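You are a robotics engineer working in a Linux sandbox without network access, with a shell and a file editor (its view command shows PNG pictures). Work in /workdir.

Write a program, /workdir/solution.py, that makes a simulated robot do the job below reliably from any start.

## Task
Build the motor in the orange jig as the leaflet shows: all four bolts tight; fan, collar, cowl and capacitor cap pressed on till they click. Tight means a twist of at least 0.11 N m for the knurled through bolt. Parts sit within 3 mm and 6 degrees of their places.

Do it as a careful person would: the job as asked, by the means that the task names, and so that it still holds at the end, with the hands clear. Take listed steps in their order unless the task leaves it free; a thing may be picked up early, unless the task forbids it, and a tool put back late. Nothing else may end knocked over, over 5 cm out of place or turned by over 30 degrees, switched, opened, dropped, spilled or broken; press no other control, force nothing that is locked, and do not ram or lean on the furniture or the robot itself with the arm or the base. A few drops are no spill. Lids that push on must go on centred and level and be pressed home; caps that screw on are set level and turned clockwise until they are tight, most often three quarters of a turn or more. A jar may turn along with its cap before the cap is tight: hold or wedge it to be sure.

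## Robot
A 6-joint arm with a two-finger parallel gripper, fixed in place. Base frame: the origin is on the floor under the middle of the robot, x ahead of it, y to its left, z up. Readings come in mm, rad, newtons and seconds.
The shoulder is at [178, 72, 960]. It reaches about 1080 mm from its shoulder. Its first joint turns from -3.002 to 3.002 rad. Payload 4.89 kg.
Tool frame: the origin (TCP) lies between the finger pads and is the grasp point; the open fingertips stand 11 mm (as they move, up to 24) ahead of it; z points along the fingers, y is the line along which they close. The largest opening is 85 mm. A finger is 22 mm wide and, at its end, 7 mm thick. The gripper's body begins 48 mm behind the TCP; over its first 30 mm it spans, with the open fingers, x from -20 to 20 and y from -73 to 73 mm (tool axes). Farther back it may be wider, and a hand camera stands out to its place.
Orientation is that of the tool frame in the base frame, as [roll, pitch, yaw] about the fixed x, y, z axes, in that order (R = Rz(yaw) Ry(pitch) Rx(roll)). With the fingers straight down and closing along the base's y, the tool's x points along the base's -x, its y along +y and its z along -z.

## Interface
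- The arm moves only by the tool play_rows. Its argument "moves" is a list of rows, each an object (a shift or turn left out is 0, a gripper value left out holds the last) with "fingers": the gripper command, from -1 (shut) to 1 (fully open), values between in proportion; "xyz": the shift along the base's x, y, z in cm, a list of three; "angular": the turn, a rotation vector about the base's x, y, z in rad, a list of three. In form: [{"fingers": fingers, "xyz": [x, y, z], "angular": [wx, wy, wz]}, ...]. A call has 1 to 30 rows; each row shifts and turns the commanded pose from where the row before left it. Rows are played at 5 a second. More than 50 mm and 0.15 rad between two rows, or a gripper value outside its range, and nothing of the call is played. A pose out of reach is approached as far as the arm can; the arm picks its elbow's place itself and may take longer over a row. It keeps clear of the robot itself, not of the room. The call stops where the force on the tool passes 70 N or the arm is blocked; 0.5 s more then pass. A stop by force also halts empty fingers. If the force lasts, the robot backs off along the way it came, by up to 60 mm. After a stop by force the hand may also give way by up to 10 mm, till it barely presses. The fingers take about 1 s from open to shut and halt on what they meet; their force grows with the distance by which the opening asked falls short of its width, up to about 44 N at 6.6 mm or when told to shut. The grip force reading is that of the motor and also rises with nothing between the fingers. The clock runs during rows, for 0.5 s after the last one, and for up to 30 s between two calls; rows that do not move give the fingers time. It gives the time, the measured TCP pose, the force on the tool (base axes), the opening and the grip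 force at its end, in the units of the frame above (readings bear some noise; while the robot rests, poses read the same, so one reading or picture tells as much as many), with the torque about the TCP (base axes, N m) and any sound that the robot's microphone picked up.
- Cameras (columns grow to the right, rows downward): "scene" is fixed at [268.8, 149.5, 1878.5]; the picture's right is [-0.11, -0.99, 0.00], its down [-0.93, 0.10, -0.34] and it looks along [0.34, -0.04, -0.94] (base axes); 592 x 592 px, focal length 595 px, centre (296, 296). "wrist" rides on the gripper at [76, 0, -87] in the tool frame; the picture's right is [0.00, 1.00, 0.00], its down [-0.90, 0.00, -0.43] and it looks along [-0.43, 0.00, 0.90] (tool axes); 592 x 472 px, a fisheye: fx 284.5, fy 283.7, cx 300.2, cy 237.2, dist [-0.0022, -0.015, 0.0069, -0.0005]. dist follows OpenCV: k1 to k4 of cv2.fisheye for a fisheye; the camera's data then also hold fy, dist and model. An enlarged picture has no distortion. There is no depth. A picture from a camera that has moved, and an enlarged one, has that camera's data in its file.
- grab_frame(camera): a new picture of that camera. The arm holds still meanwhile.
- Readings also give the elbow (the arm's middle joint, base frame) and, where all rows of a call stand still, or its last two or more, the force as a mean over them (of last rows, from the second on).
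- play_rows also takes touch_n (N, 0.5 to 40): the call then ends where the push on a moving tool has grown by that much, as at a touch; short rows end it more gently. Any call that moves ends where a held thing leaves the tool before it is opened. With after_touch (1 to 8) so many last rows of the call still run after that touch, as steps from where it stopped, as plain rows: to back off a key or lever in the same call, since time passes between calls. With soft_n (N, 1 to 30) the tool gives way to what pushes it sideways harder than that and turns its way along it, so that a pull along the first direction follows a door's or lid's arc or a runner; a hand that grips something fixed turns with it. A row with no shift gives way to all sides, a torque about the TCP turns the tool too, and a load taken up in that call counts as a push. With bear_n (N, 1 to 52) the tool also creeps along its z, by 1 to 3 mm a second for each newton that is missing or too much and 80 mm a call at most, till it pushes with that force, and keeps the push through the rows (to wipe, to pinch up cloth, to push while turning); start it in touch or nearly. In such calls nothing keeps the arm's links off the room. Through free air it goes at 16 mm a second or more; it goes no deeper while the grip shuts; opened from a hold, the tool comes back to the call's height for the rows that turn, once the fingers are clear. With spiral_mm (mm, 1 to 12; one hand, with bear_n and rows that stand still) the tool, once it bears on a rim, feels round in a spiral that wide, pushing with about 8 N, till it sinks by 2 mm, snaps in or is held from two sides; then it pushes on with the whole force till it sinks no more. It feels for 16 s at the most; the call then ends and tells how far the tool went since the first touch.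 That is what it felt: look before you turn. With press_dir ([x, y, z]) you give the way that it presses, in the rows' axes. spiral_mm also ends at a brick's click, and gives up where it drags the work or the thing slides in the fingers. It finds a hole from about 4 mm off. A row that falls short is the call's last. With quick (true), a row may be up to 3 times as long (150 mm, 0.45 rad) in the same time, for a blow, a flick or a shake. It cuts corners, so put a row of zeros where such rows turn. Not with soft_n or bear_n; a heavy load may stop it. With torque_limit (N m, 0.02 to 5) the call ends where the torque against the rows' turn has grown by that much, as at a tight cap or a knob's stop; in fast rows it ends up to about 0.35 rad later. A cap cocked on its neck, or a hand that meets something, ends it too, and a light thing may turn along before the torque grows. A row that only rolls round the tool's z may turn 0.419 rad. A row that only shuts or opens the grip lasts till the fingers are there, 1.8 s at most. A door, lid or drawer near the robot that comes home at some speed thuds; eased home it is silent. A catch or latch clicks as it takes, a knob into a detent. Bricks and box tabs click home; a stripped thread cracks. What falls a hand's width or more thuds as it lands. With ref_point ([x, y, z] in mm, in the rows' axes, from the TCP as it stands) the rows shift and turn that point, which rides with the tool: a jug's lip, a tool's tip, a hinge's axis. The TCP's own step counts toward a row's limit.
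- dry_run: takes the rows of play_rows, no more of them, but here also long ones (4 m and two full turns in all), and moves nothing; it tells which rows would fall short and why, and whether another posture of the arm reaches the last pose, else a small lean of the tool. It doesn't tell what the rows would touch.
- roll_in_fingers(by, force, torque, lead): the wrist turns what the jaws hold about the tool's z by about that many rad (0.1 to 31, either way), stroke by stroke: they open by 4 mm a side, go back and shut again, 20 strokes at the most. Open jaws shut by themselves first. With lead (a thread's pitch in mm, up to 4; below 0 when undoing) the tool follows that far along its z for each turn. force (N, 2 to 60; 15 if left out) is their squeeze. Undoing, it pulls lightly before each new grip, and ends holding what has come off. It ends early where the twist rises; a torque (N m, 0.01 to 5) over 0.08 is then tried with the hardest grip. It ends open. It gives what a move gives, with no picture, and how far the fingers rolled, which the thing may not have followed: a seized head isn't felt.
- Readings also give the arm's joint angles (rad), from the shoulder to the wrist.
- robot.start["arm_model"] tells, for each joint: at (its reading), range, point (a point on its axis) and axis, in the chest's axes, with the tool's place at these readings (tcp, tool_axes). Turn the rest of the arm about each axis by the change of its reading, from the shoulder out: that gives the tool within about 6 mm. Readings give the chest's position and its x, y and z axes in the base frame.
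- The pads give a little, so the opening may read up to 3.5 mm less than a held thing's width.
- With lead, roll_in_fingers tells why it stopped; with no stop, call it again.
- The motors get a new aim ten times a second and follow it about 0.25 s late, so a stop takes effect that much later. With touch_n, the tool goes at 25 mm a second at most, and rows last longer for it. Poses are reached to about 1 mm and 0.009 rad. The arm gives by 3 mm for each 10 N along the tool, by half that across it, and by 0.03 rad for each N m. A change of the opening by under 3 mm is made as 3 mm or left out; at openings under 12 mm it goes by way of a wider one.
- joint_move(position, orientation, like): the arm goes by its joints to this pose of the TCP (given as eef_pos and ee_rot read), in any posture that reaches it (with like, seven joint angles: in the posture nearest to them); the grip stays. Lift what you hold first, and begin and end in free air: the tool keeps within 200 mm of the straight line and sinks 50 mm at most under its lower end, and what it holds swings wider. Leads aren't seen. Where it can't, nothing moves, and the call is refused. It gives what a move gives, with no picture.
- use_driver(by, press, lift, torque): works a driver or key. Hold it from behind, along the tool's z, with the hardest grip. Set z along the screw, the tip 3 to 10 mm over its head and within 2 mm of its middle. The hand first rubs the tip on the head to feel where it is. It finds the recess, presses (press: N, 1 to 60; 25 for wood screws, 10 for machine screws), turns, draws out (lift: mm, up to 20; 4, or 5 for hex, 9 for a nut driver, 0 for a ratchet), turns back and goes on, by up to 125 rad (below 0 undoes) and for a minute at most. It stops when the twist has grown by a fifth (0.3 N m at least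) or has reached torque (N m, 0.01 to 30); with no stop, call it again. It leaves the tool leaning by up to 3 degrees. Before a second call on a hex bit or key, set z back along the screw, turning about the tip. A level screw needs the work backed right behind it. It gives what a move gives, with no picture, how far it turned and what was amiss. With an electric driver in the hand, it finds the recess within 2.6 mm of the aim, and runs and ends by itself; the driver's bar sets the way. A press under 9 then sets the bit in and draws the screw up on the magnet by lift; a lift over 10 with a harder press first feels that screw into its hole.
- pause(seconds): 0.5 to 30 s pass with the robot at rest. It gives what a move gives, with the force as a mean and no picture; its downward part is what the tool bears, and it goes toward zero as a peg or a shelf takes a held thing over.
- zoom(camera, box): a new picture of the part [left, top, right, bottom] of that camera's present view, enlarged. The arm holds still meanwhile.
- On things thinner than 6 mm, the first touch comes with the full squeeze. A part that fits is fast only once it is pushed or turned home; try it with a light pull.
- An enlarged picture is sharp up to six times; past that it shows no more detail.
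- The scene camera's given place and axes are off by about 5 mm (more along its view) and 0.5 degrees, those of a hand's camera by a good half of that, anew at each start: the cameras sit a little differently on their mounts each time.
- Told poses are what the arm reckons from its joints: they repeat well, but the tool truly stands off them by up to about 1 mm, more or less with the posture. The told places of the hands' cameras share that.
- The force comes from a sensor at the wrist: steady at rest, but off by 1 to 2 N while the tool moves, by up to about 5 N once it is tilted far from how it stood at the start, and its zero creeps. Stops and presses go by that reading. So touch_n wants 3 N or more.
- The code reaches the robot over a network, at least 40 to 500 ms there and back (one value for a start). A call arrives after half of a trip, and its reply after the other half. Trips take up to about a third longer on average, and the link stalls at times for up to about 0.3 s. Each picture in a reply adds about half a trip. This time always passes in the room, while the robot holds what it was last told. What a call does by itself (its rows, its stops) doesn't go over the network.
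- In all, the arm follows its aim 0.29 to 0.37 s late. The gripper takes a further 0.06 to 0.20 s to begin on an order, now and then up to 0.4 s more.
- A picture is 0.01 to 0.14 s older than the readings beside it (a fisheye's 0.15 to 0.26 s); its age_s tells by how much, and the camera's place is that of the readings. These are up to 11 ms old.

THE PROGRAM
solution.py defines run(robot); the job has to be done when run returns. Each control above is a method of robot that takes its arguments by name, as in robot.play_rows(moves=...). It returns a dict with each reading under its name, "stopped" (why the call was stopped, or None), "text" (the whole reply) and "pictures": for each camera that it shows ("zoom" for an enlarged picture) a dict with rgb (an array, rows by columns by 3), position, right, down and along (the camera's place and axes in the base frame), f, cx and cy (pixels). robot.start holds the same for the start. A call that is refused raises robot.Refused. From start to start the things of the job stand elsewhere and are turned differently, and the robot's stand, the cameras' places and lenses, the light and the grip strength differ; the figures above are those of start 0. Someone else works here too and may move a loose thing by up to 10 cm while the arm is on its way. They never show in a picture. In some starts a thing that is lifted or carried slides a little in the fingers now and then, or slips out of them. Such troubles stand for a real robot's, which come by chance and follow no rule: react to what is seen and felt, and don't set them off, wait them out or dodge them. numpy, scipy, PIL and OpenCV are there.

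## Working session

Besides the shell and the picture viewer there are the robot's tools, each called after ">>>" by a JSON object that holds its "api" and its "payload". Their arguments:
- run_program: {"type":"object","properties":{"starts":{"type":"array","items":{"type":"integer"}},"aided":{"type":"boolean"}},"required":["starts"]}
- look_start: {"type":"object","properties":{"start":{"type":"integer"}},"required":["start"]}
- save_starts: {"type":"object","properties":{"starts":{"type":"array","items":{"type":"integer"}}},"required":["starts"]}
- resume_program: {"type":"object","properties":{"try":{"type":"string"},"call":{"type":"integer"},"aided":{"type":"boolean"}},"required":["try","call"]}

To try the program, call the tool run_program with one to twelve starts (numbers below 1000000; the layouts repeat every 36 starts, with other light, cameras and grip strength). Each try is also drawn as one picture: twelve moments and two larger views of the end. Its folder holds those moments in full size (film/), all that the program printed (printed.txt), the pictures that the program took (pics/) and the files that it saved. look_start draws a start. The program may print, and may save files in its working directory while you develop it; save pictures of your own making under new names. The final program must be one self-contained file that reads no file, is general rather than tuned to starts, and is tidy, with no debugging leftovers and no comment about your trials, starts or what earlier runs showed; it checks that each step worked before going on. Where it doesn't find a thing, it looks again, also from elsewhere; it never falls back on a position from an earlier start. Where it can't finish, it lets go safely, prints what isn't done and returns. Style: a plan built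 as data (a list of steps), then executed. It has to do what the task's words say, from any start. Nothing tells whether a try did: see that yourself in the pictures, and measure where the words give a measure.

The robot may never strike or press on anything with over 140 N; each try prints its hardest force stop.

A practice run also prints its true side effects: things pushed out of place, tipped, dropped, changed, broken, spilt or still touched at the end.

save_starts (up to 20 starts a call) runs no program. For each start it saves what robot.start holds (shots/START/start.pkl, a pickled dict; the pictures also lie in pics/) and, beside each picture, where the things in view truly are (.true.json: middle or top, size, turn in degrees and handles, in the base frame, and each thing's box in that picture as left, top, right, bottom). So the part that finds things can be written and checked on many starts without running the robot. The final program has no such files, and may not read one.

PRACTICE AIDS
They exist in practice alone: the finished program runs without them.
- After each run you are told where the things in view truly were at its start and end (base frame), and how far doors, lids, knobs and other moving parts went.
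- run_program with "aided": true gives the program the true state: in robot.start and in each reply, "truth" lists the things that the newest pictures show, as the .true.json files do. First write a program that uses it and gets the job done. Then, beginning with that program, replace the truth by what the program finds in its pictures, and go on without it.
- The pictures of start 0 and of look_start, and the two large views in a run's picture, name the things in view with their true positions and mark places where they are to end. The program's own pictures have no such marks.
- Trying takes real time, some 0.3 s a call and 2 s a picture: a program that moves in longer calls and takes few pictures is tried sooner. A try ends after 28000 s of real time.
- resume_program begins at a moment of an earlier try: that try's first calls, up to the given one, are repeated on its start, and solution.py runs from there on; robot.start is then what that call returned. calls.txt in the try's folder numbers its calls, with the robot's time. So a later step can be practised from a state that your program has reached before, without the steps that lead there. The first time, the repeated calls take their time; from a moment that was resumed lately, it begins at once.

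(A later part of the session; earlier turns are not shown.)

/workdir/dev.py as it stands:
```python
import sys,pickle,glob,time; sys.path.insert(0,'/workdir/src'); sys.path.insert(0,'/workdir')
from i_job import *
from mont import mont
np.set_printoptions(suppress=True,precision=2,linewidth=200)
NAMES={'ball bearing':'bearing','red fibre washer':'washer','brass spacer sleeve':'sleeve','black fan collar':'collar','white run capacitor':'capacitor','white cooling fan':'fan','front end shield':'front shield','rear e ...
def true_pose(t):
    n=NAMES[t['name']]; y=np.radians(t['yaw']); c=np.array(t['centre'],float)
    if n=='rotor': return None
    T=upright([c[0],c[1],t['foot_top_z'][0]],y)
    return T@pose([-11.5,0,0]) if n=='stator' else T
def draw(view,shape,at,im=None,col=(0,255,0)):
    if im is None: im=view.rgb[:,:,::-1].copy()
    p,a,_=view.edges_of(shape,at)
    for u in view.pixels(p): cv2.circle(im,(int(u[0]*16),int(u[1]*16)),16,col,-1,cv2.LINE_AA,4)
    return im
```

```bash
cd /workdir && cat src/d_bench.py; grep -n "bolt" src/b_shapes.py; grep -n "toppled" src/b_shapes.py; sed -n '/^def make_shapes/,$p;/^SHAPES/,$p' src/b_shapes.py | head -5
```

```text
from c_vision import *  # dev

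# ---------------------------------------------------------------- the bench and the room on it

REST_HEIGHT, BOLT_SOCKET, ROTOR_SOCKET, RACK_FLOOR = 14.0, 36.0, 48.0, 4.0


class Thing:
    """loose: a part that is yet to be fitted; astray: not surely at `at`; socket: how deep it stands in a hole;
    turned: how far it has been screwed in; in_vain: the styles of grasp that have failed on it."""

    def __init__(self, kind, at, loose=True, socket=0.0):
        self.kind, self.at, self.loose, self.socket = kind, at, loose, socket
        self.astray, self.turned, self.in_vain = False, 0.0, []

    @property
    def shape(self):
        return SHAPES[self.kind]

    @property
    def middle(self):
        return apply(self.at, [0, 0, self.shape.height / 2])

    @property
    def lying(self):
        return bool(lean_of(self.at) > LYING)


def hand_balls(opening, tip):
    """Balls (x, y, z, radius in the tool frame) that cover the gripper and its camera."""
    half = opening / 2
    outline = np.array([(13, -49, 18), (half, tip - 38, 18), (half, tip - 37, 11), (half, tip, 11), (half + 7, tip, 11),
                        (half + 14, tip - 6, 11), (half + 14, tip - 28, 11), (half + 31, tip - 42, 14),
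                        (half + 31, tip - 56, 14), (63 + opening / 10, -63 - opening / 4, 14)])
    finger = np.vstack([np.linspace(a, b, int(np.linalg.norm((b - a)[:2]) / 5) + 1, endpoint=False)
                        for a, b in zip(outline, outline[1:])])
    balls = [(across * wide, side * y, z, 0) for y, z, wide in finger for side in (-1, 1) for across in (-1, 0, 1)]
    balls += [(0, y, z, 20) for y in (-36, -18, 0, 18, 36) for z in (-69, -90)]
    balls += [(x, y, -98, 16) for x in (-36, 58, 83) for y in (-24, -8, 8, 24)]
    return np.array(balls + [(0, 0, z, 42) for z in range(-125, -230, -25)], float)


def finger_solids(opening):
    """What hides things from the hand's camera (tool frame)."""
    tip = tip_ahead(opening)
    return [block(-110, -49, 21, 40)] + [solid for side in (-1, 1) for solid in (
        block(tip - 38, tip + 0.5, 12, 4.5, (0, side * (opening / 2 + 3.5))),
        block(tip - 45, tip - 3, 12, 8, (0, side * (opening / 2 + 8))),
        block(tip - 60, tip - 35, 15, 16, (0, side * (opening / 2 + 16))))]


def carried(balls, frames):
    """These balls at each of the frames."""
    frames = np.asarray(frames)
    centres = balls[:, :3] @ np.swapaxes(frames[:, :3, :3], 1, 2) + frames[:, None, :3, 3]
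    return np.concatenate([centres, np.broadcast_to(balls[:, 3:], centres.shape[:2] + (1,))], -1)


class Bench:
    """What is known to stand on the table. The jig's pose, with x away from the robot, is the table's frame."""

    def __init__(self, jig):
        self.frame, self.table, self.things = jig, jig[2, 3], [Thing("jig", jig, loose=False)]

    def add(self, *details):
        self.things.append(Thing(*details))
        return self.things[-1]

    def all(self, kind):
        return [thing for thing in self.things if thing.kind == kind]

    def one(self, kind):
        return self.all(kind)[0]

    def others(self, *left_out):
        return [thing for thing in self.things if thing not in left_out]

    def screens(self, *left_out):
        return [(thing.at, thing.shape.solids) for thing in self.others(*left_out) if not thing.astray]

    def spans(self, points, margin=0.0):
        """Whether the points lie over the part of the table that is worked on."""
        x, y, _ = np.moveaxis(apply(inverse(self.frame), points), -1, 0)
        return (x > margin - 250) & (x < 380 - margin) & (np.abs(y) < 600 - margin)

    @staticmethod
    def room(balls, things, enough):
        """For each set of balls, the least gap to these things."""
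        gaps = np.full(balls.shape[:-1], float(enough))
        for thing in things:
            local, radii = apply(inverse(thing.at), balls[..., :3]), balls[..., 3]
            near = ((np.hypot(local[..., 0], local[..., 1]) < thing.shape.radius + radii + enough)
                    & (local[..., 2] < thing.shape.height + radii + enough))
            if near.any():
                gaps[near] = np.minimum(gaps[near], distance_to(thing.shape.solids, local[near]) - radii[near])
        return gaps.min(-1)

    def gap(self, point):
        return self.room(np.r_[point, 0][None], self.things, 50)

    def admits(self, shape, at):
        """Whether such a thing can be there without passing through the others; if it lies, it may sag into them."""
        hull = shape.hull()
        if lean_of(at) > LYING:
            hull[:, :2] = hull[:, :2].clip(-6, 6)
        return self.room(np.c_[apply(at, hull), np.zeros(len(hull))], self.things, 1) > -4

    def holds_up(self, thing, at):
        """Whether the thing, in this pose, would lean on another one without sinking into the table."""
        hull = np.pad(apply(at, thing.shape.hull()), ((0, 0), (0, 1)))
        return self.headroom(hull) > -2 and self.room(hull, self.others(thing), 9) < 8

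    def on_rest(self, thing):
        return any(np.linalg.norm(apply(rest.at, REST_HEIGHT * UP) - thing.middle) < 6 for rest in self.all("rest"))

    def ledges(self, point):
        """The heights over the table at which a part may lie round this point: on a small one, or on a broad top."""
        return sorted({9} | {round(thing.at[2, 3] - self.table + solid[6]) for thing in self.things
                       for solid in thing.shape.solids if solid[2:4].min() > 17 and thing.kind != "leaflet"
                       and not thing.lying and np.linalg.norm((thing.middle - point)[:2]) < thing.shape.radius + 40})

    def open_spots(self, thing, shoulder):
        """Roomy places on the table, near the thing and within easy reach."""
        spots = apply(self.frame, grid((180, 450), 30))
        spots = spots[self.spans(spots, 85) & (np.abs(np.linalg.norm((spots - shoulder)[:, :2], axis=1) - 600) < 170)]
        room = self.room(np.c_[spots, np.zeros(len(spots))][:, None], self.others(thing), 130)
        distance = np.linalg.norm(spots - thing.middle, axis=1)
        return spots[np.argsort(np.abs(distance - 150) - 6 * room)[:3]]

    def headroom(self, balls):
        return (balls[..., 2] - balls[..., 3]).min(-1) - self.table


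# ---------------------------------------------------------------- grasps

# Over a part's end: the width gripped, and how high above its foot the fingertips come.
END_GRIPS = {"front shield": (40, 9.8), "bearing": (30, 3), "stator": (84, 35), "rotor": (7.8, 133),
             "sleeve": (16, 8), "washer": (24, -2.5), "rear shield": (40, 10), "bolt": (14.8, 82),
             "fan": (20, 12.5), "collar": (17, 2), "cowl": (36, 40), "capacitor": (25, 37), "cap": (27, 3)}
# Across a part that lies: the width, the place along its axis, how far the fingers pass the axis, and how much
# less sure that hold is.
SIDE_GRIPS = {"rotor": [(40.6, 70, 14, 0), (40.6, 68, 8, 0), (9.6, 102, 9, 4), (9.6, 36, 9, 4), (40.6, 69, 3, 7)],
              "sleeve": [(16, 12, 6, 0)], "capacitor": [(25, 41, 10.5, 0), (25, 26, 7, 1), (25, 10, 7, 1)],
              "collar": [(17, 4, 7, 0), (17, 5.5, 6, 1)], "cap": [(27, 5, 10, 0), (27, 7.5, 8, 1)],
              "bolt": [(14.8, 87, 5.5, 0), (14.8, 87, 3.5, 0), (4.6, 62, 3.5, 4), (4.6, 35, 2.8, 4)]}
# By two end faces of a part that lies: the width, the place along its axis, and how far the fingers pass the axis.
FACE_GRIPS = {"rotor": [(37, 69.5, -7)], "bolt": [(12.3, 87, -3.2)], "sleeve": [(19, 9.5, 5.2), (19, 9.5, 1.6)],
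              "capacitor": [(55, 27.5, 8), (55, 27.5, 2.5)], "collar": [(9, 4.5, 5.5), (9, 4.5, 1.7)],
              "cap": [(14.3, 7, 8.8), (14.3, 7, 2.7)]}
HEADROOM = 1.2


class Grasp:
    """A way to hold a part: `hand` is the tool's pose in the part's frame. The tool comes from the part's upper
    end, turned by the azimuth and pitched away from its axis; `aside` moves the pads off the part's middle;
    `play` is how much wider than the part the fingers open."""

    def __init__(self, azimuth, pitch, width, height, beyond=None, drawback=0.0, aside=0.0, play=9.0):
        axes, tip = hand_axes(0, pitch), tip_ahead(width)
        corners = np.array([[-11, 0, tip], [11, 0, tip]]) @ axes.T
        if beyond is None:
            crossing = axes @ [7 * np.clip(pitch / 0.5, -1, 1), 0, tip]
            place = [aside - crossing[0], 0, height - corners[:, 2].min()]
        else:
            side = np.sign(pitch)
            crossing = axes @ [-11 * side * np.clip(2 - abs(pitch) / (np.pi / 4), -1, 1), 0, tip]
            place = [side * (beyond - (side * corners[:, 0]).max()), 0, height - crossing[2]]
        self.hand = upright([0, 0, 0], azimuth) @ pose(place, axes)
        self.width, self.pitch, self.aside, self.drawback = width, pitch, aside, drawback
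        self.opening, self.style = min(width + play, FULL_OPENING), (pitch, height, aside)
        self.balls = hand_balls(self.opening, tip)
        self.pads = np.array([(x, side * width / 2, tip, 0) for x in (-11, -5, 0, 5, 11) for side in (-1, 1)])


def endwise_grasp(azimuth, grip, aside, roll):
    """A grasp of a lying part with the fingers closing along its axis."""
    grasp = Grasp(azimuth, QUARTER, *grip, 4.0, aside)
    grasp.hand = grasp.hand @ upright([0, 0, 0], roll) @ pose([aside, 0, 0])
    return grasp


def backed(tool, by):
    """The tool drawn back along its own axis."""
    return shifted(tool, -by * tool[:3, 2])


def tilt_of(tool):
    return np.arccos(np.clip(-tool[2, 2], -1, 1))
189:    "bolt": Shape(
54:    the same (0 if it is round); toppled (z, radius, slope, colours): its thickest place, the slope of its axis
57:    def __init__(self, edges, solids, colours, flanks=(), period=0.0, toppled=None):
59:        self.colours, self.period, self.toppled = colours, period, toppled
165:        toppled=(69, 20.4, 0.0, [(24, 0, 16, "grey"), (24, 31, 38, "not grey")])),
175:        toppled=(9.5, 8, 0.0, [(8, 0, 7, "brass"), (8, 15, 19, "not brass")])),
179:        toppled=(4.5, 8.5, 0.0, [(8.5, 0, 4, "black"), (8.5, 13, 17, "not grey")])),
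183:        toppled=(7, 13.5, 0.0, [(13.5, 0, 6.5, "black"), (13.5, 19, 23, "not grey")])),
188:        toppled=(24, 12.5, 0.0, [(12.5, 0, 9, "grey"), (12.5, 34, 40, "not grey")])),
193:        toppled=(86.5, 7.8, 0.062, [(8, 0, 5.5, "grey"), (8, 13, 17, "not grey")])),
SHAPES = {
    "jig": Shape(
        [square(6, 64, 48),
         fourfold(*(line((x, s * 28, 41), (x, s * 40, 41), 4) for x in (45.5, 50) for s in (-1, 1)))],
        [block(0, 6, 64, 64, corner=4)]
```

```bash
cd /workdir && cat devrun.py devsol.py faults.json | head -150; ls runs/048_start341/pics | wc -l; cat > /tmp/m1.py <<'E'
import glob,os,sys,cv2,numpy as np
run=sys.argv[1]; calls=[int(a) for a in sys.argv[2:]]
d=f'/workdir/runs/{run}'
zooms=[int(l.split()[0]) for l in open(d+'/calls.txt') if 'zoom' in l]
fs=sorted(glob.glob(d+'/pics/*_zoom.png'),key=lambda p:int(os.path.basename(p).split('_')[0]))
ims=[]
for c in calls:
    im=cv2.resize(cv2.imread(fs[zooms.index(c)]),(400,400),interpolation=cv2.INTER_AREA); cv2.putText(im,str(c),(4,18),0,0.6,(0,255,255),2); ims.append(im)
while len(ims)%4: ims.append(ims[0]*0)
cv2.imwrite('/tmp/m1.png',np.vstack([np.hstack(ims[i:i+4]) for i in range(0,len(ims),4)]))
E
python3 /tmp/m1.py 048_start341 276 282 284 285 286 287 289 290 291 292 294 295
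```

```text
"""dev harness: counts calls, keeps overlays, logs"""
import os,pickle,time,sys,builtins,traceback
from dev import *
import i_job
cv2.setNumThreads(1)
def log(*a):
    with open('log.txt','a') as f: builtins.print(*[np.round(x,2) if isinstance(x,(float,np.floating)) else x for x in a],file=f)
class Counted:
    def __init__(self,robot,n=0): self.r=robot; self.n=n; self.start=robot.start; self.truth=[]
    def __getattr__(self,name):
        f=getattr(self.r,name)
        if not callable(f) or isinstance(f,type): return f
        def call(**k):
            self.n+=1; out=f(**k)
            if out.get('truth'):
                self.truth=out['truth']; watch(self,out['truth'])
            if name not in('zoom','grab_frame'):
                odd={a:b for a,b in out.items() if a not in ('pictures','text','truth','clock','eef_pos','ee_rot','wrist_torque','grasp_force','joint angles','elbow','chest position','chest axes','stopped','wrist_force','width','mean force') and 'allow' not in a}
                log('      #%d %.0fs %s %s'%(self.n,out['clock'],name[:5],{a:b for a,b in k.items() if a!='moves'} or ''),np.round(out['eef_pos'],1),'F',out['wrist_force'],'w',out['width'],odd or '',(out['stopped'] or '')[:70])
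            return out
        return call
def true_error(truth,thing,at):
    mid=apply(at,[11.5*(thing.kind=='stator'),0,thing.shape.height/2])
    c=[t for t in truth if NAMES.get(t['name'])==thing.kind]
    if not c: return ''
    t=min(c,key=lambda t:np.linalg.norm(mid-t['centre']))
    return 'ERR %s tilt %s'%((mid-t['centre']).round(1),t.get('tilt'))
def seen(self,what,view,thing,at,share):
    n=self.arm.robot.n
    log(f'   #{n} {what} {thing.kind}: moved',at[:3,3]-thing.at[:3,3],np.degrees(turn_vector(at[:3,:3]@thing.at[:3,:3].T)).round(1),'share %.2f'%share,'at',(at[:3,3]-self.bench.table*UP).round(1),true_error(self.arm.robot.truth,thing,at) if what!='hold-loose' else '')
    if what!='hold-loose' and (what!='scan' or share>.45): cv2.imwrite(f'o_{n:03d}_{what}_{thing.kind.replace(" ","_")}_{id(view)%97}.jpg',draw(view,thing.shape,at),[1,88])
    if what in('hold','locate','size') and share<.62:
        os.makedirs('v',exist_ok=True)
        pickle.dump((cv2.imencode('.png',view.rgb)[1],view.f,view.centre,view.camera,view.screens,thing.kind,thing.at,at,self.arm.tool),open(f'v/{n:03d}_{what}.pkl','wb'))
def loadview(path):
    png,f,c,cam,scr,kind,at0,at,tool=pickle.load(open(path,'rb'))
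    return View(dict(rgb=cv2.imdecode(png,1),f=f,cx=c[0]+.5,cy=c[1]+.5),cam,scr),kind,at0,at,tool
Hands.seen=seen
Hands.note=lambda self,*a: log('  ',*a)
T0=time.time()
def print_step(job,step):
    log(f'== {step.name} at call {job.arm.robot.n}, clock {job.arm.reply["clock"]}, real {time.time()-T0:.0f}, cpu {time.process_time():.0f}')
    NOW.update(job=job,step=step)
    r,tr=job.arm.robot,job.troubles; job.arm.robot=job.troubles=None
    os.makedirs('j',exist_ok=True); pickle.dump((job,r.n),open(f'j/{step.name.replace(" ","_")}.pkl','wb')); job.arm.robot,job.troubles=r,tr
i_job.print_step=print_step
def both(*a):
    log('!!',*a); builtins.print(*a)
    if sys.exc_info()[1] is not None and not isinstance(sys.exc_info()[1],Trouble): log(traceback.format_exc()); log('!! CRASH caught')
i_job.print=both
LAST={}; NOW={}
def watch(robot,truth):
    for t in truth:
        if t['name'] in('ball bearing','knurled through bolt'): continue
        c=np.array(t['centre'],float); old=LAST.get(t['name'])
        job=NOW.get('job'); step=NOW.get('step')
        if old is not None and np.linalg.norm(c-old[0])>4 and job and job.hands and NAMES.get(t['name'])!=step.kind and not(job.hands.held and job.hands.held.kind==NAMES.get(t['name'])):
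            log('   ** moved',t['name'],old[0],'(call %d) ->'%old[1],c,'call',robot.n)
        LAST[t['name']]=c,robot.n
import json,re
m=re.search(r'start(\d+)',os.getcwd())
CONF=json.load(open('/workdir/faults.json')).get(m.group(1),{}) if m and os.path.exists('/workdir/faults.json') else {}
_travel,_play,_rise=Hands.travel,Arm.play,Hands.rise
def drop_at(self,share):
    def play(arm,rows,**o):
        Arm.play=_play; k=max(1,int(share*len(rows)))
        if share>1:
            xy=np.cumsum([r['xyz'][:2] for r in rows],0)*10; k=1+int(np.argmax(np.linalg.norm(xy-xy[-1],axis=1)<share+12))
        some=[dict(r) for r in rows[:k+(2 if share<=1 else 0)]]
        some[k-1]['fingers']=finger_command(min(self.gripped+14,85)); arm.loaded=False
        arm.play(some); arm.set_opening(0); arm.loaded=True
        log('   ** dropped on purpose at',(arm.tool@self.in_hand)[:3,3]-self.bench.table*UP)
        raise Dropped('a part slipped out of the fingers')
    Arm.play=play
def due(self):
    step=NOW.get('step'); todo=CONF.get('drop',{}).get(step.name,[]) if step else []
    return todo if self.held and self.held.kind==step.kind else []
def travel(self,goal,opening=None):
    far=np.linalg.norm((goal[:3,3]-self.arm.place)[:2])
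    if due(self) and 0<due(self)[0]<=1: drop_at(self,due(self).pop(0))
    elif due(self) and 1<due(self)[0]<far-30 and np.linalg.norm((goal[:2,3]-self.bench.frame[:2,3]))<90: drop_at(self,due(self).pop(0))
    _travel(self,goal,opening)
def rise(self,by):
    if due(self) and due(self)[0]<0: drop_at(self,-due(self).pop(0))
    _rise(self,by)
Hands.travel,Hands.rise=travel,rise
if CONF.get('drop'): i_job.TRIES=CONF.get('tries',8)
_choose=Hands.choose_grasp
def choose(self,thing,seats,release,others=None,suits=lambda g:True):
    if thing.lying and thing.kind in CONF.get('endwise',[]):
        if release!=1.0: return None,None
        got=_choose(self,thing,seats,release,others,lambda g:g.pitch==QUARTER)
        if got[0] and len(seats)>1: CONF['endwise'].remove(thing.kind)
        return got
    return _choose(self,thing,seats,release,others,suits)
Hands.choose_grasp=choose
def run(robot):
    i_job.PLAN[:]=[s for s in i_job.PLAN if not any(re.search(p,s.name) for p in CONF.get('skip',[]))]
    if CONF.get('until'): i_job.PLAN[:]=i_job.PLAN[:[s.name for s in i_job.PLAN].index(CONF['until'])+1]
    try: i_job.run(Counted(robot))
    except Exception as e:
        log(traceback.format_exc()); log('!! CRASH',repr(e)); builtins.print('CRASH',repr(e)[:100])
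import os,sys; os.environ['OPENBLAS_NUM_THREADS']='1'; sys.path.insert(0,'/workdir')
from devrun import run
{"252": {"drop": {"front shield":[40,30,22], "stator":[40,25]}, "until": "stator", "tries": 6},
"254": {"drop": {"bolt 1":[0.2], "bolt 2":[0.5], "bolt 3":[0.4], "bolt 4":[0.6]}, "until": "bolt 4"},
"255": {"drop": {"rear shield":[45,30,20]}, "until": "rear shield", "tries": 6},
"256": {"skip": ["bolt"], "drop": {"rear shield":[55,35], "fan":[40,25], "cowl":[45,25]}, "tries": 5},
"257": {"skip": ["bolt"], "drop": {"fan":[0.5,15], "cowl":[60,35,15]}, "tries": 6},
"262": {"drop": {"rotor":[0.5], "sleeve":[-0.5], "washer":[0.5], "bolt 1":[0.4], "bolt 2":[0.5]}, "until": "bolt 2"},
"263": {"skip": ["bolt"], "drop": {"rotor upright in the rack":[0.5], "capacitor":[0.5], "collar":[0.5], "capacitor cap":[0.5]}}}
1574
```

View /tmp/m1.png

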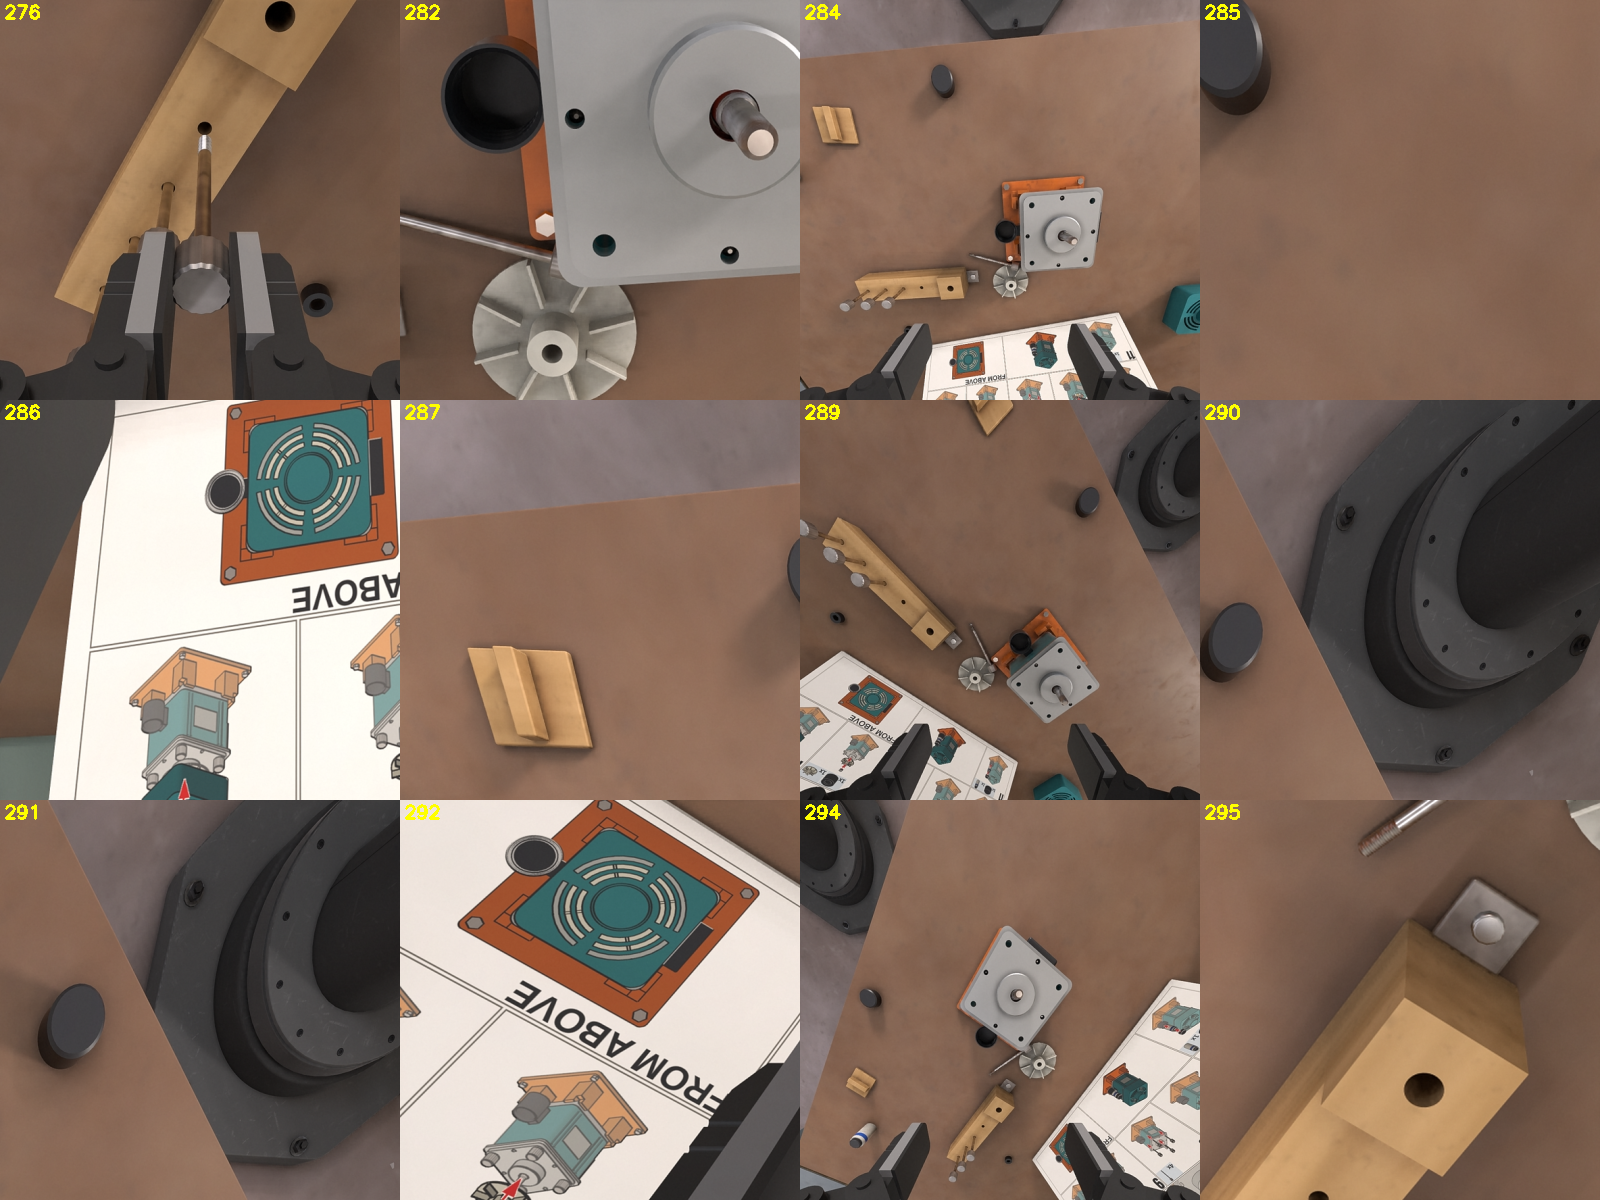

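```bash
cd /workdir && sed -n 48,108p src/b_shapes.py; sed -n 156,194p src/b_shapes.py; cat dev.py | head -40; head -24 runs/048_start341/calls.txt | tr '\n' ';'; cat runs/048_start341/pics/$(ls runs/048_start341/pics | grep zoom.json | sort -n | head -1)
```

```text
    return nearest


class Shape:
    """edges: what a camera sees of it; solids: the room it takes; colours (z, radius from, to, colour): rings
    round its axis; flanks (radius, z0, z1): round sides seen in outline; period: the turn after which it looks
    the same (0 if it is round); toppled (z, radius, slope, colours): its thickest place, the slope of its axis
    and the colours round that place when it lies on its side."""

    def __init__(self, edges, solids, colours, flanks=(), period=0.0, toppled=None):
        self.edges, self.solids, self.flanks = np.vstack(edges), np.array(solids, float), flanks
        self.colours, self.period, self.toppled = colours, period, toppled
        self.height = self.solids[:, 6].max()
        self.radius = max(np.hypot(abs(s[0]) + s[2] - s[4], abs(s[1]) + s[3] - s[4]) + s[4] for s in self.solids)
        self.slender = bool(self.height > 6 * self.radius)

    def outline(self, eye):
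        """The edges that are seen from this point of the shape's own frame."""
        edges = [self.edges]
        for radius, z0, z1 in self.flanks:
            spread = np.arccos(min(radius / max(np.hypot(eye[0], eye[1]), 1e-6), 1))
            if np.hypot(eye[0], eye[1]) > 0.2 * abs(eye[2] - z1) and spread > 0.5:
                for side in (-spread, spread):
                    foot = radius * level(np.arctan2(eye[1], eye[0]) + side)
                    edges.append(line(foot + z0 * UP, foot + z1 * UP, int(np.clip((z1 - z0) / 2.5, 4, 16))))
        edges = np.vstack(edges)
        return edges[~hidden(self.solids, edges[:, :3], eye)]

    def hull(self):
        return np.vstack([surface(solid) for solid in self.solids])


def surface(solid):
    """Points on the surface of a block or drum."""
    cx, cy, half_x, half_y, corner, z0, z1 = solid
    count = 16 if corner > 16 else 8
    a = (np.arange(count) + 0.5) * 2 * np.pi / count
    rim = np.c_[cx + np.sign(np.cos(a)) * (half_x - corner) + corner * np.cos(a),
                cy + np.sign(np.sin(a)) * (half_y - corner) + corner * np.sin(a)]
    rim = np.vstack([rim, (rim + np.roll(rim, 1, 0)) / 2]) if half_x - corner > 20 else rim
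    return np.vstack([np.c_[rim, np.full(len(rim), z)] for z in np.linspace(z0, z1, int((z1 - z0) / 25) + 2)])


def hidden(solids, points, eye):
    """Whether the solids stand between each point and the eye."""
    solids, rays = np.asarray(solids, float), unit(eye - points)
    low = np.r_[(solids[:, :2] - solids[:, 2:4]).min(0), solids[:, 5].min()]
    high = np.r_[(solids[:, :2] + solids[:, 2:4]).max(0), solids[:, 6].max()]
    crossings = np.sort([(corner - points) / (rays + 1e-9) for corner in (low, high)], 0)
    gone = np.maximum(crossings[0].max(1), 0) + 1.2
    leaves = np.minimum(crossings[1].min(1), np.linalg.norm(eye - points, axis=1))
    blocked = np.zeros(len(points), bool)
    for _ in range(14):
        going = np.flatnonzero((gone < leaves) & ~blocked)
        if not len(going):
            break
        room = distance_to(solids, points[going] + gone[going, None] * rays[going])
        blocked[going] = room < -0.15
        gone[going] += np.maximum(room, 0) + 1.5
    return blocked

    "fan": Shape(
        [ring(21.8, 4.1), ring(21.8, 10.05), ring(1.8, 34.05)], [drum(0, 1.8, 34), drum(0, 21.8, 10)],
        [(4, 14, 32, "pale"), (2, 37, 43, "not pale"), (21.8, 0, 3, "not pale")]),
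    "rotor": Shape(
        [ring(z, r) for z, r in ((1.2, 3.7), (2.7, 4.7), (51, 17.3), (54, 20.3), (84.9, 20.4), (88, 17.4), (88, 4.7),
                                 (125.7, 4.6), (155.6, 3.95), (157.7, 2.65))],
        [drum(2.7, 125.7, 4.7), drum(54, 84.9, 20.3), drum(51, 88, 17.3), drum(1.2, 155.6, 3.8), drum(0, 157.7, 2.6)],
        [(88, 7, 16, "grey"), (70, 27, 33, "not grey")],
        [(4.75, 4, 48), (20.3, 55, 84), (4.7, 90, 123), (3.85, 128, 154)],
        toppled=(69, 20.4, 0.0, [(24, 0, 16, "grey"), (24, 31, 38, "not grey")])),
    "bearing": Shape(
        [ring(9, r) for r in (5.9, 7.62, 11.76, 14.2)], [drum(0, 9, 15)],
        [(9, 8.4, 11, "red"), (9, 12.6, 14.2, "not red"), (9, 0, 6.6, "not red")]),
    "washer": Shape(
        [ring(2, 5.3), ring(2, 12), ring(0, 12)], [drum(0, 2, 12)],
        [(2, 6.1, 7.4, "red"), (2, 8, 11, "red"), (2, 14, 17, "not red"), (2, 0, 3, "not red")]),
    "sleeve": Shape(
        [ring(19, 5.9), ring(19, 8.02), ring(0, 8)], [drum(0, 19, 8)],
        [(19, 6, 7.8, "brass"), (19, 0, 4, "dark"), (19, 14, 18, "not brass")], [(8, 2, 17)],
        toppled=(9.5, 8, 0.0, [(8, 0, 7, "brass"), (8, 15, 19, "not brass")])),
    "collar": Shape(
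        [ring(9, 4.92), ring(9, 8.52), ring(8.2, 4.1), ring(0, 8.5)], [drum(0, 9, 8.5)],
        [(9, 5, 7.8, "black"), (9, 0, 3.5, "dark"), (5, 12, 16, "not grey")], [(8.5, 1.5, 7.5)],
        toppled=(4.5, 8.5, 0.0, [(8.5, 0, 4, "black"), (8.5, 13, 17, "not grey")])),
    "cap": Shape(
        [ring(14.3, 12), ring(12.8, 13.5), ring(0, 13.5)], [drum(0, 12.8, 13.5), drum(0, 14.3, 12)],
        [(14.3, 0, 11, "black"), (7, 18, 22, "not grey")], [(13.5, 2, 11)],
        toppled=(7, 13.5, 0.0, [(13.5, 0, 6.5, "black"), (13.5, 19, 23, "not grey")])),
    "capacitor": Shape(
        [ring(55, 9.2), ring(53.5, 10.6), ring(48, 12.5), ring(42, 12.5), ring(34, 12.5), ring(0, 12.5)],
        [drum(0, 48, 12.5), drum(0, 53.5, 10.6), drum(0, 55, 9.2)],
        [(55, 0, 8, "grey"), (55, 19, 23, "not grey")], [(12.5, 4, 46)],
        toppled=(24, 12.5, 0.0, [(12.5, 0, 9, "grey"), (12.5, 34, 40, "not grey")])),
    "bolt": Shape(
        [ring(93.1, 6.57), ring(92.1, 7.32), ring(80.8, 7.37), ring(14.2, 2.4, least=36), ring(0, 2.45, least=36)],
        [drum(0, 81, 2.3), drum(80.8, 92.1, 7.35), drum(80.8, 93.1, 6.55)],
        [(93.1, 0, 5.5, "grey")], [(2.45, 2, 13), (2.23, 16, 76), (7.45, 82, 91)],
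        toppled=(86.5, 7.8, 0.062, [(8, 0, 5.5, "grey"), (8, 13, 17, "not grey")])),
}
import sys,pickle,glob,time; sys.path.insert(0,'/workdir/src'); sys.path.insert(0,'/workdir')
from i_job import *
from mont import mont
np.set_printoptions(suppress=True,precision=2,linewidth=200)
NAMES={'ball bearing':'bearing','red fibre washer':'washer','brass spacer sleeve':'sleeve','black fan collar':'collar','white run capacitor':'capacitor','white cooling fan':'fan','front end shield':'front shield','rear end shield':'rear shield','teal fan cowl':'cowl','motor rotor':'rotor','teal motor stator':'stator','knurled through bolt':'bolt','black capacitor cap':'cap'}
def true_pose(t):
    n=NAMES[t['name']]; y=np.radians(t['yaw']); c=np.array(t['centre'],float)
    if n=='rotor': return None
    T=upright([c[0],c[1],t['foot_top_z'][0]],y)
    return T@pose([-11.5,0,0]) if n=='stator' else T
def draw(view,shape,at,im=None,col=(0,255,0)):
    if im is None: im=view.rgb[:,:,::-1].copy()
    p,a,_=view.edges_of(shape,at)
    for u in view.pixels(p): cv2.circle(im,(int(u[0]*16),int(u[1]*16)),16,col,-1,cv2.LINE_AA,4)
    return im
1 9.2 s play_rows;2 9.4 s zoom;3 13.3 s play_rows;4 13.5 s zoom;5 17.6 s play_rows;6 17.9 s zoom;7 24.2 s play_rows;8 24.4 s zoom;9 28.8 s play_rows;10 29.0 s zoom;11 32.4 s play_rows;12 32.6 s zoom;13 35.3 s play_rows;14 35.5 s zoom;15 39.1 s play_rows;16 39.3 s zoom;17 44.5 s play_rows;18 44.8 s zoom;19 46.2 s zoom;20 46.8 s zoom;21 47.7 s zoom;22 50.1 s zoom;23 50.6 s zoom;24 51.1 s zoom;{"position": [542.5, 489.5, 1140.0], "right": [-0.7056, 0.7086, -0.0011], "down": [0.6393, 0.6373, 0.4303], "along": [0.3056, 0.303, -0.9026], "f": 589.7, "cx": 299.4, "cy": 478.7, "age_s": 0.233}
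```

```bash
cd /workdir && for f in runs/*/log.txt; do n=$(grep -c -E "scan bolt" $f); if [ "$n" -gt 0 ]; then echo "$f scans:$n lost:$(grep -c 'not to be seen: bolt' $f) drops:$(grep -c '!! bolt.*slipped' $f)"; fi; done; df -h /workdir | tail -1
```

```text
runs/026_start3/log.txt scans:23 lost:0 drops:1
runs/032_start8/log.txt scans:25 lost:0 drops:1
runs/036_start5/log.txt scans:33 lost:0 drops:6
runs/036_start8/log.txt scans:33 lost:0 drops:7
runs/038_start74/log.txt scans:1 lost:0 drops:1
runs/038_start84/log.txt scans:3 lost:0 drops:1
runs/039_start111/log.txt scans:6 lost:0 drops:1
runs/042_start180/log.txt scans:20 lost:0 drops:4
runs/042_start182/log.txt scans:58 lost:0 drops:4
runs/042_start185/log.txt scans:19 lost:0 drops:5
runs/043_start218/log.txt scans:24 lost:0 drops:4
runs/043_start226/log.txt scans:329 lost:5 drops:1
runs/044_start254/log.txt scans:21 lost:0 drops:4
runs/044_start262/log.txt scans:12 lost:0 drops:2
/dev/vda        252G   17G   65G  21% /
```

>>> {"api": "save_starts", "payload": {"starts": [341]}}

```text
shots/341: start.pkl, pics/000_scene.true.json, pics/000_wrist.true.json
```

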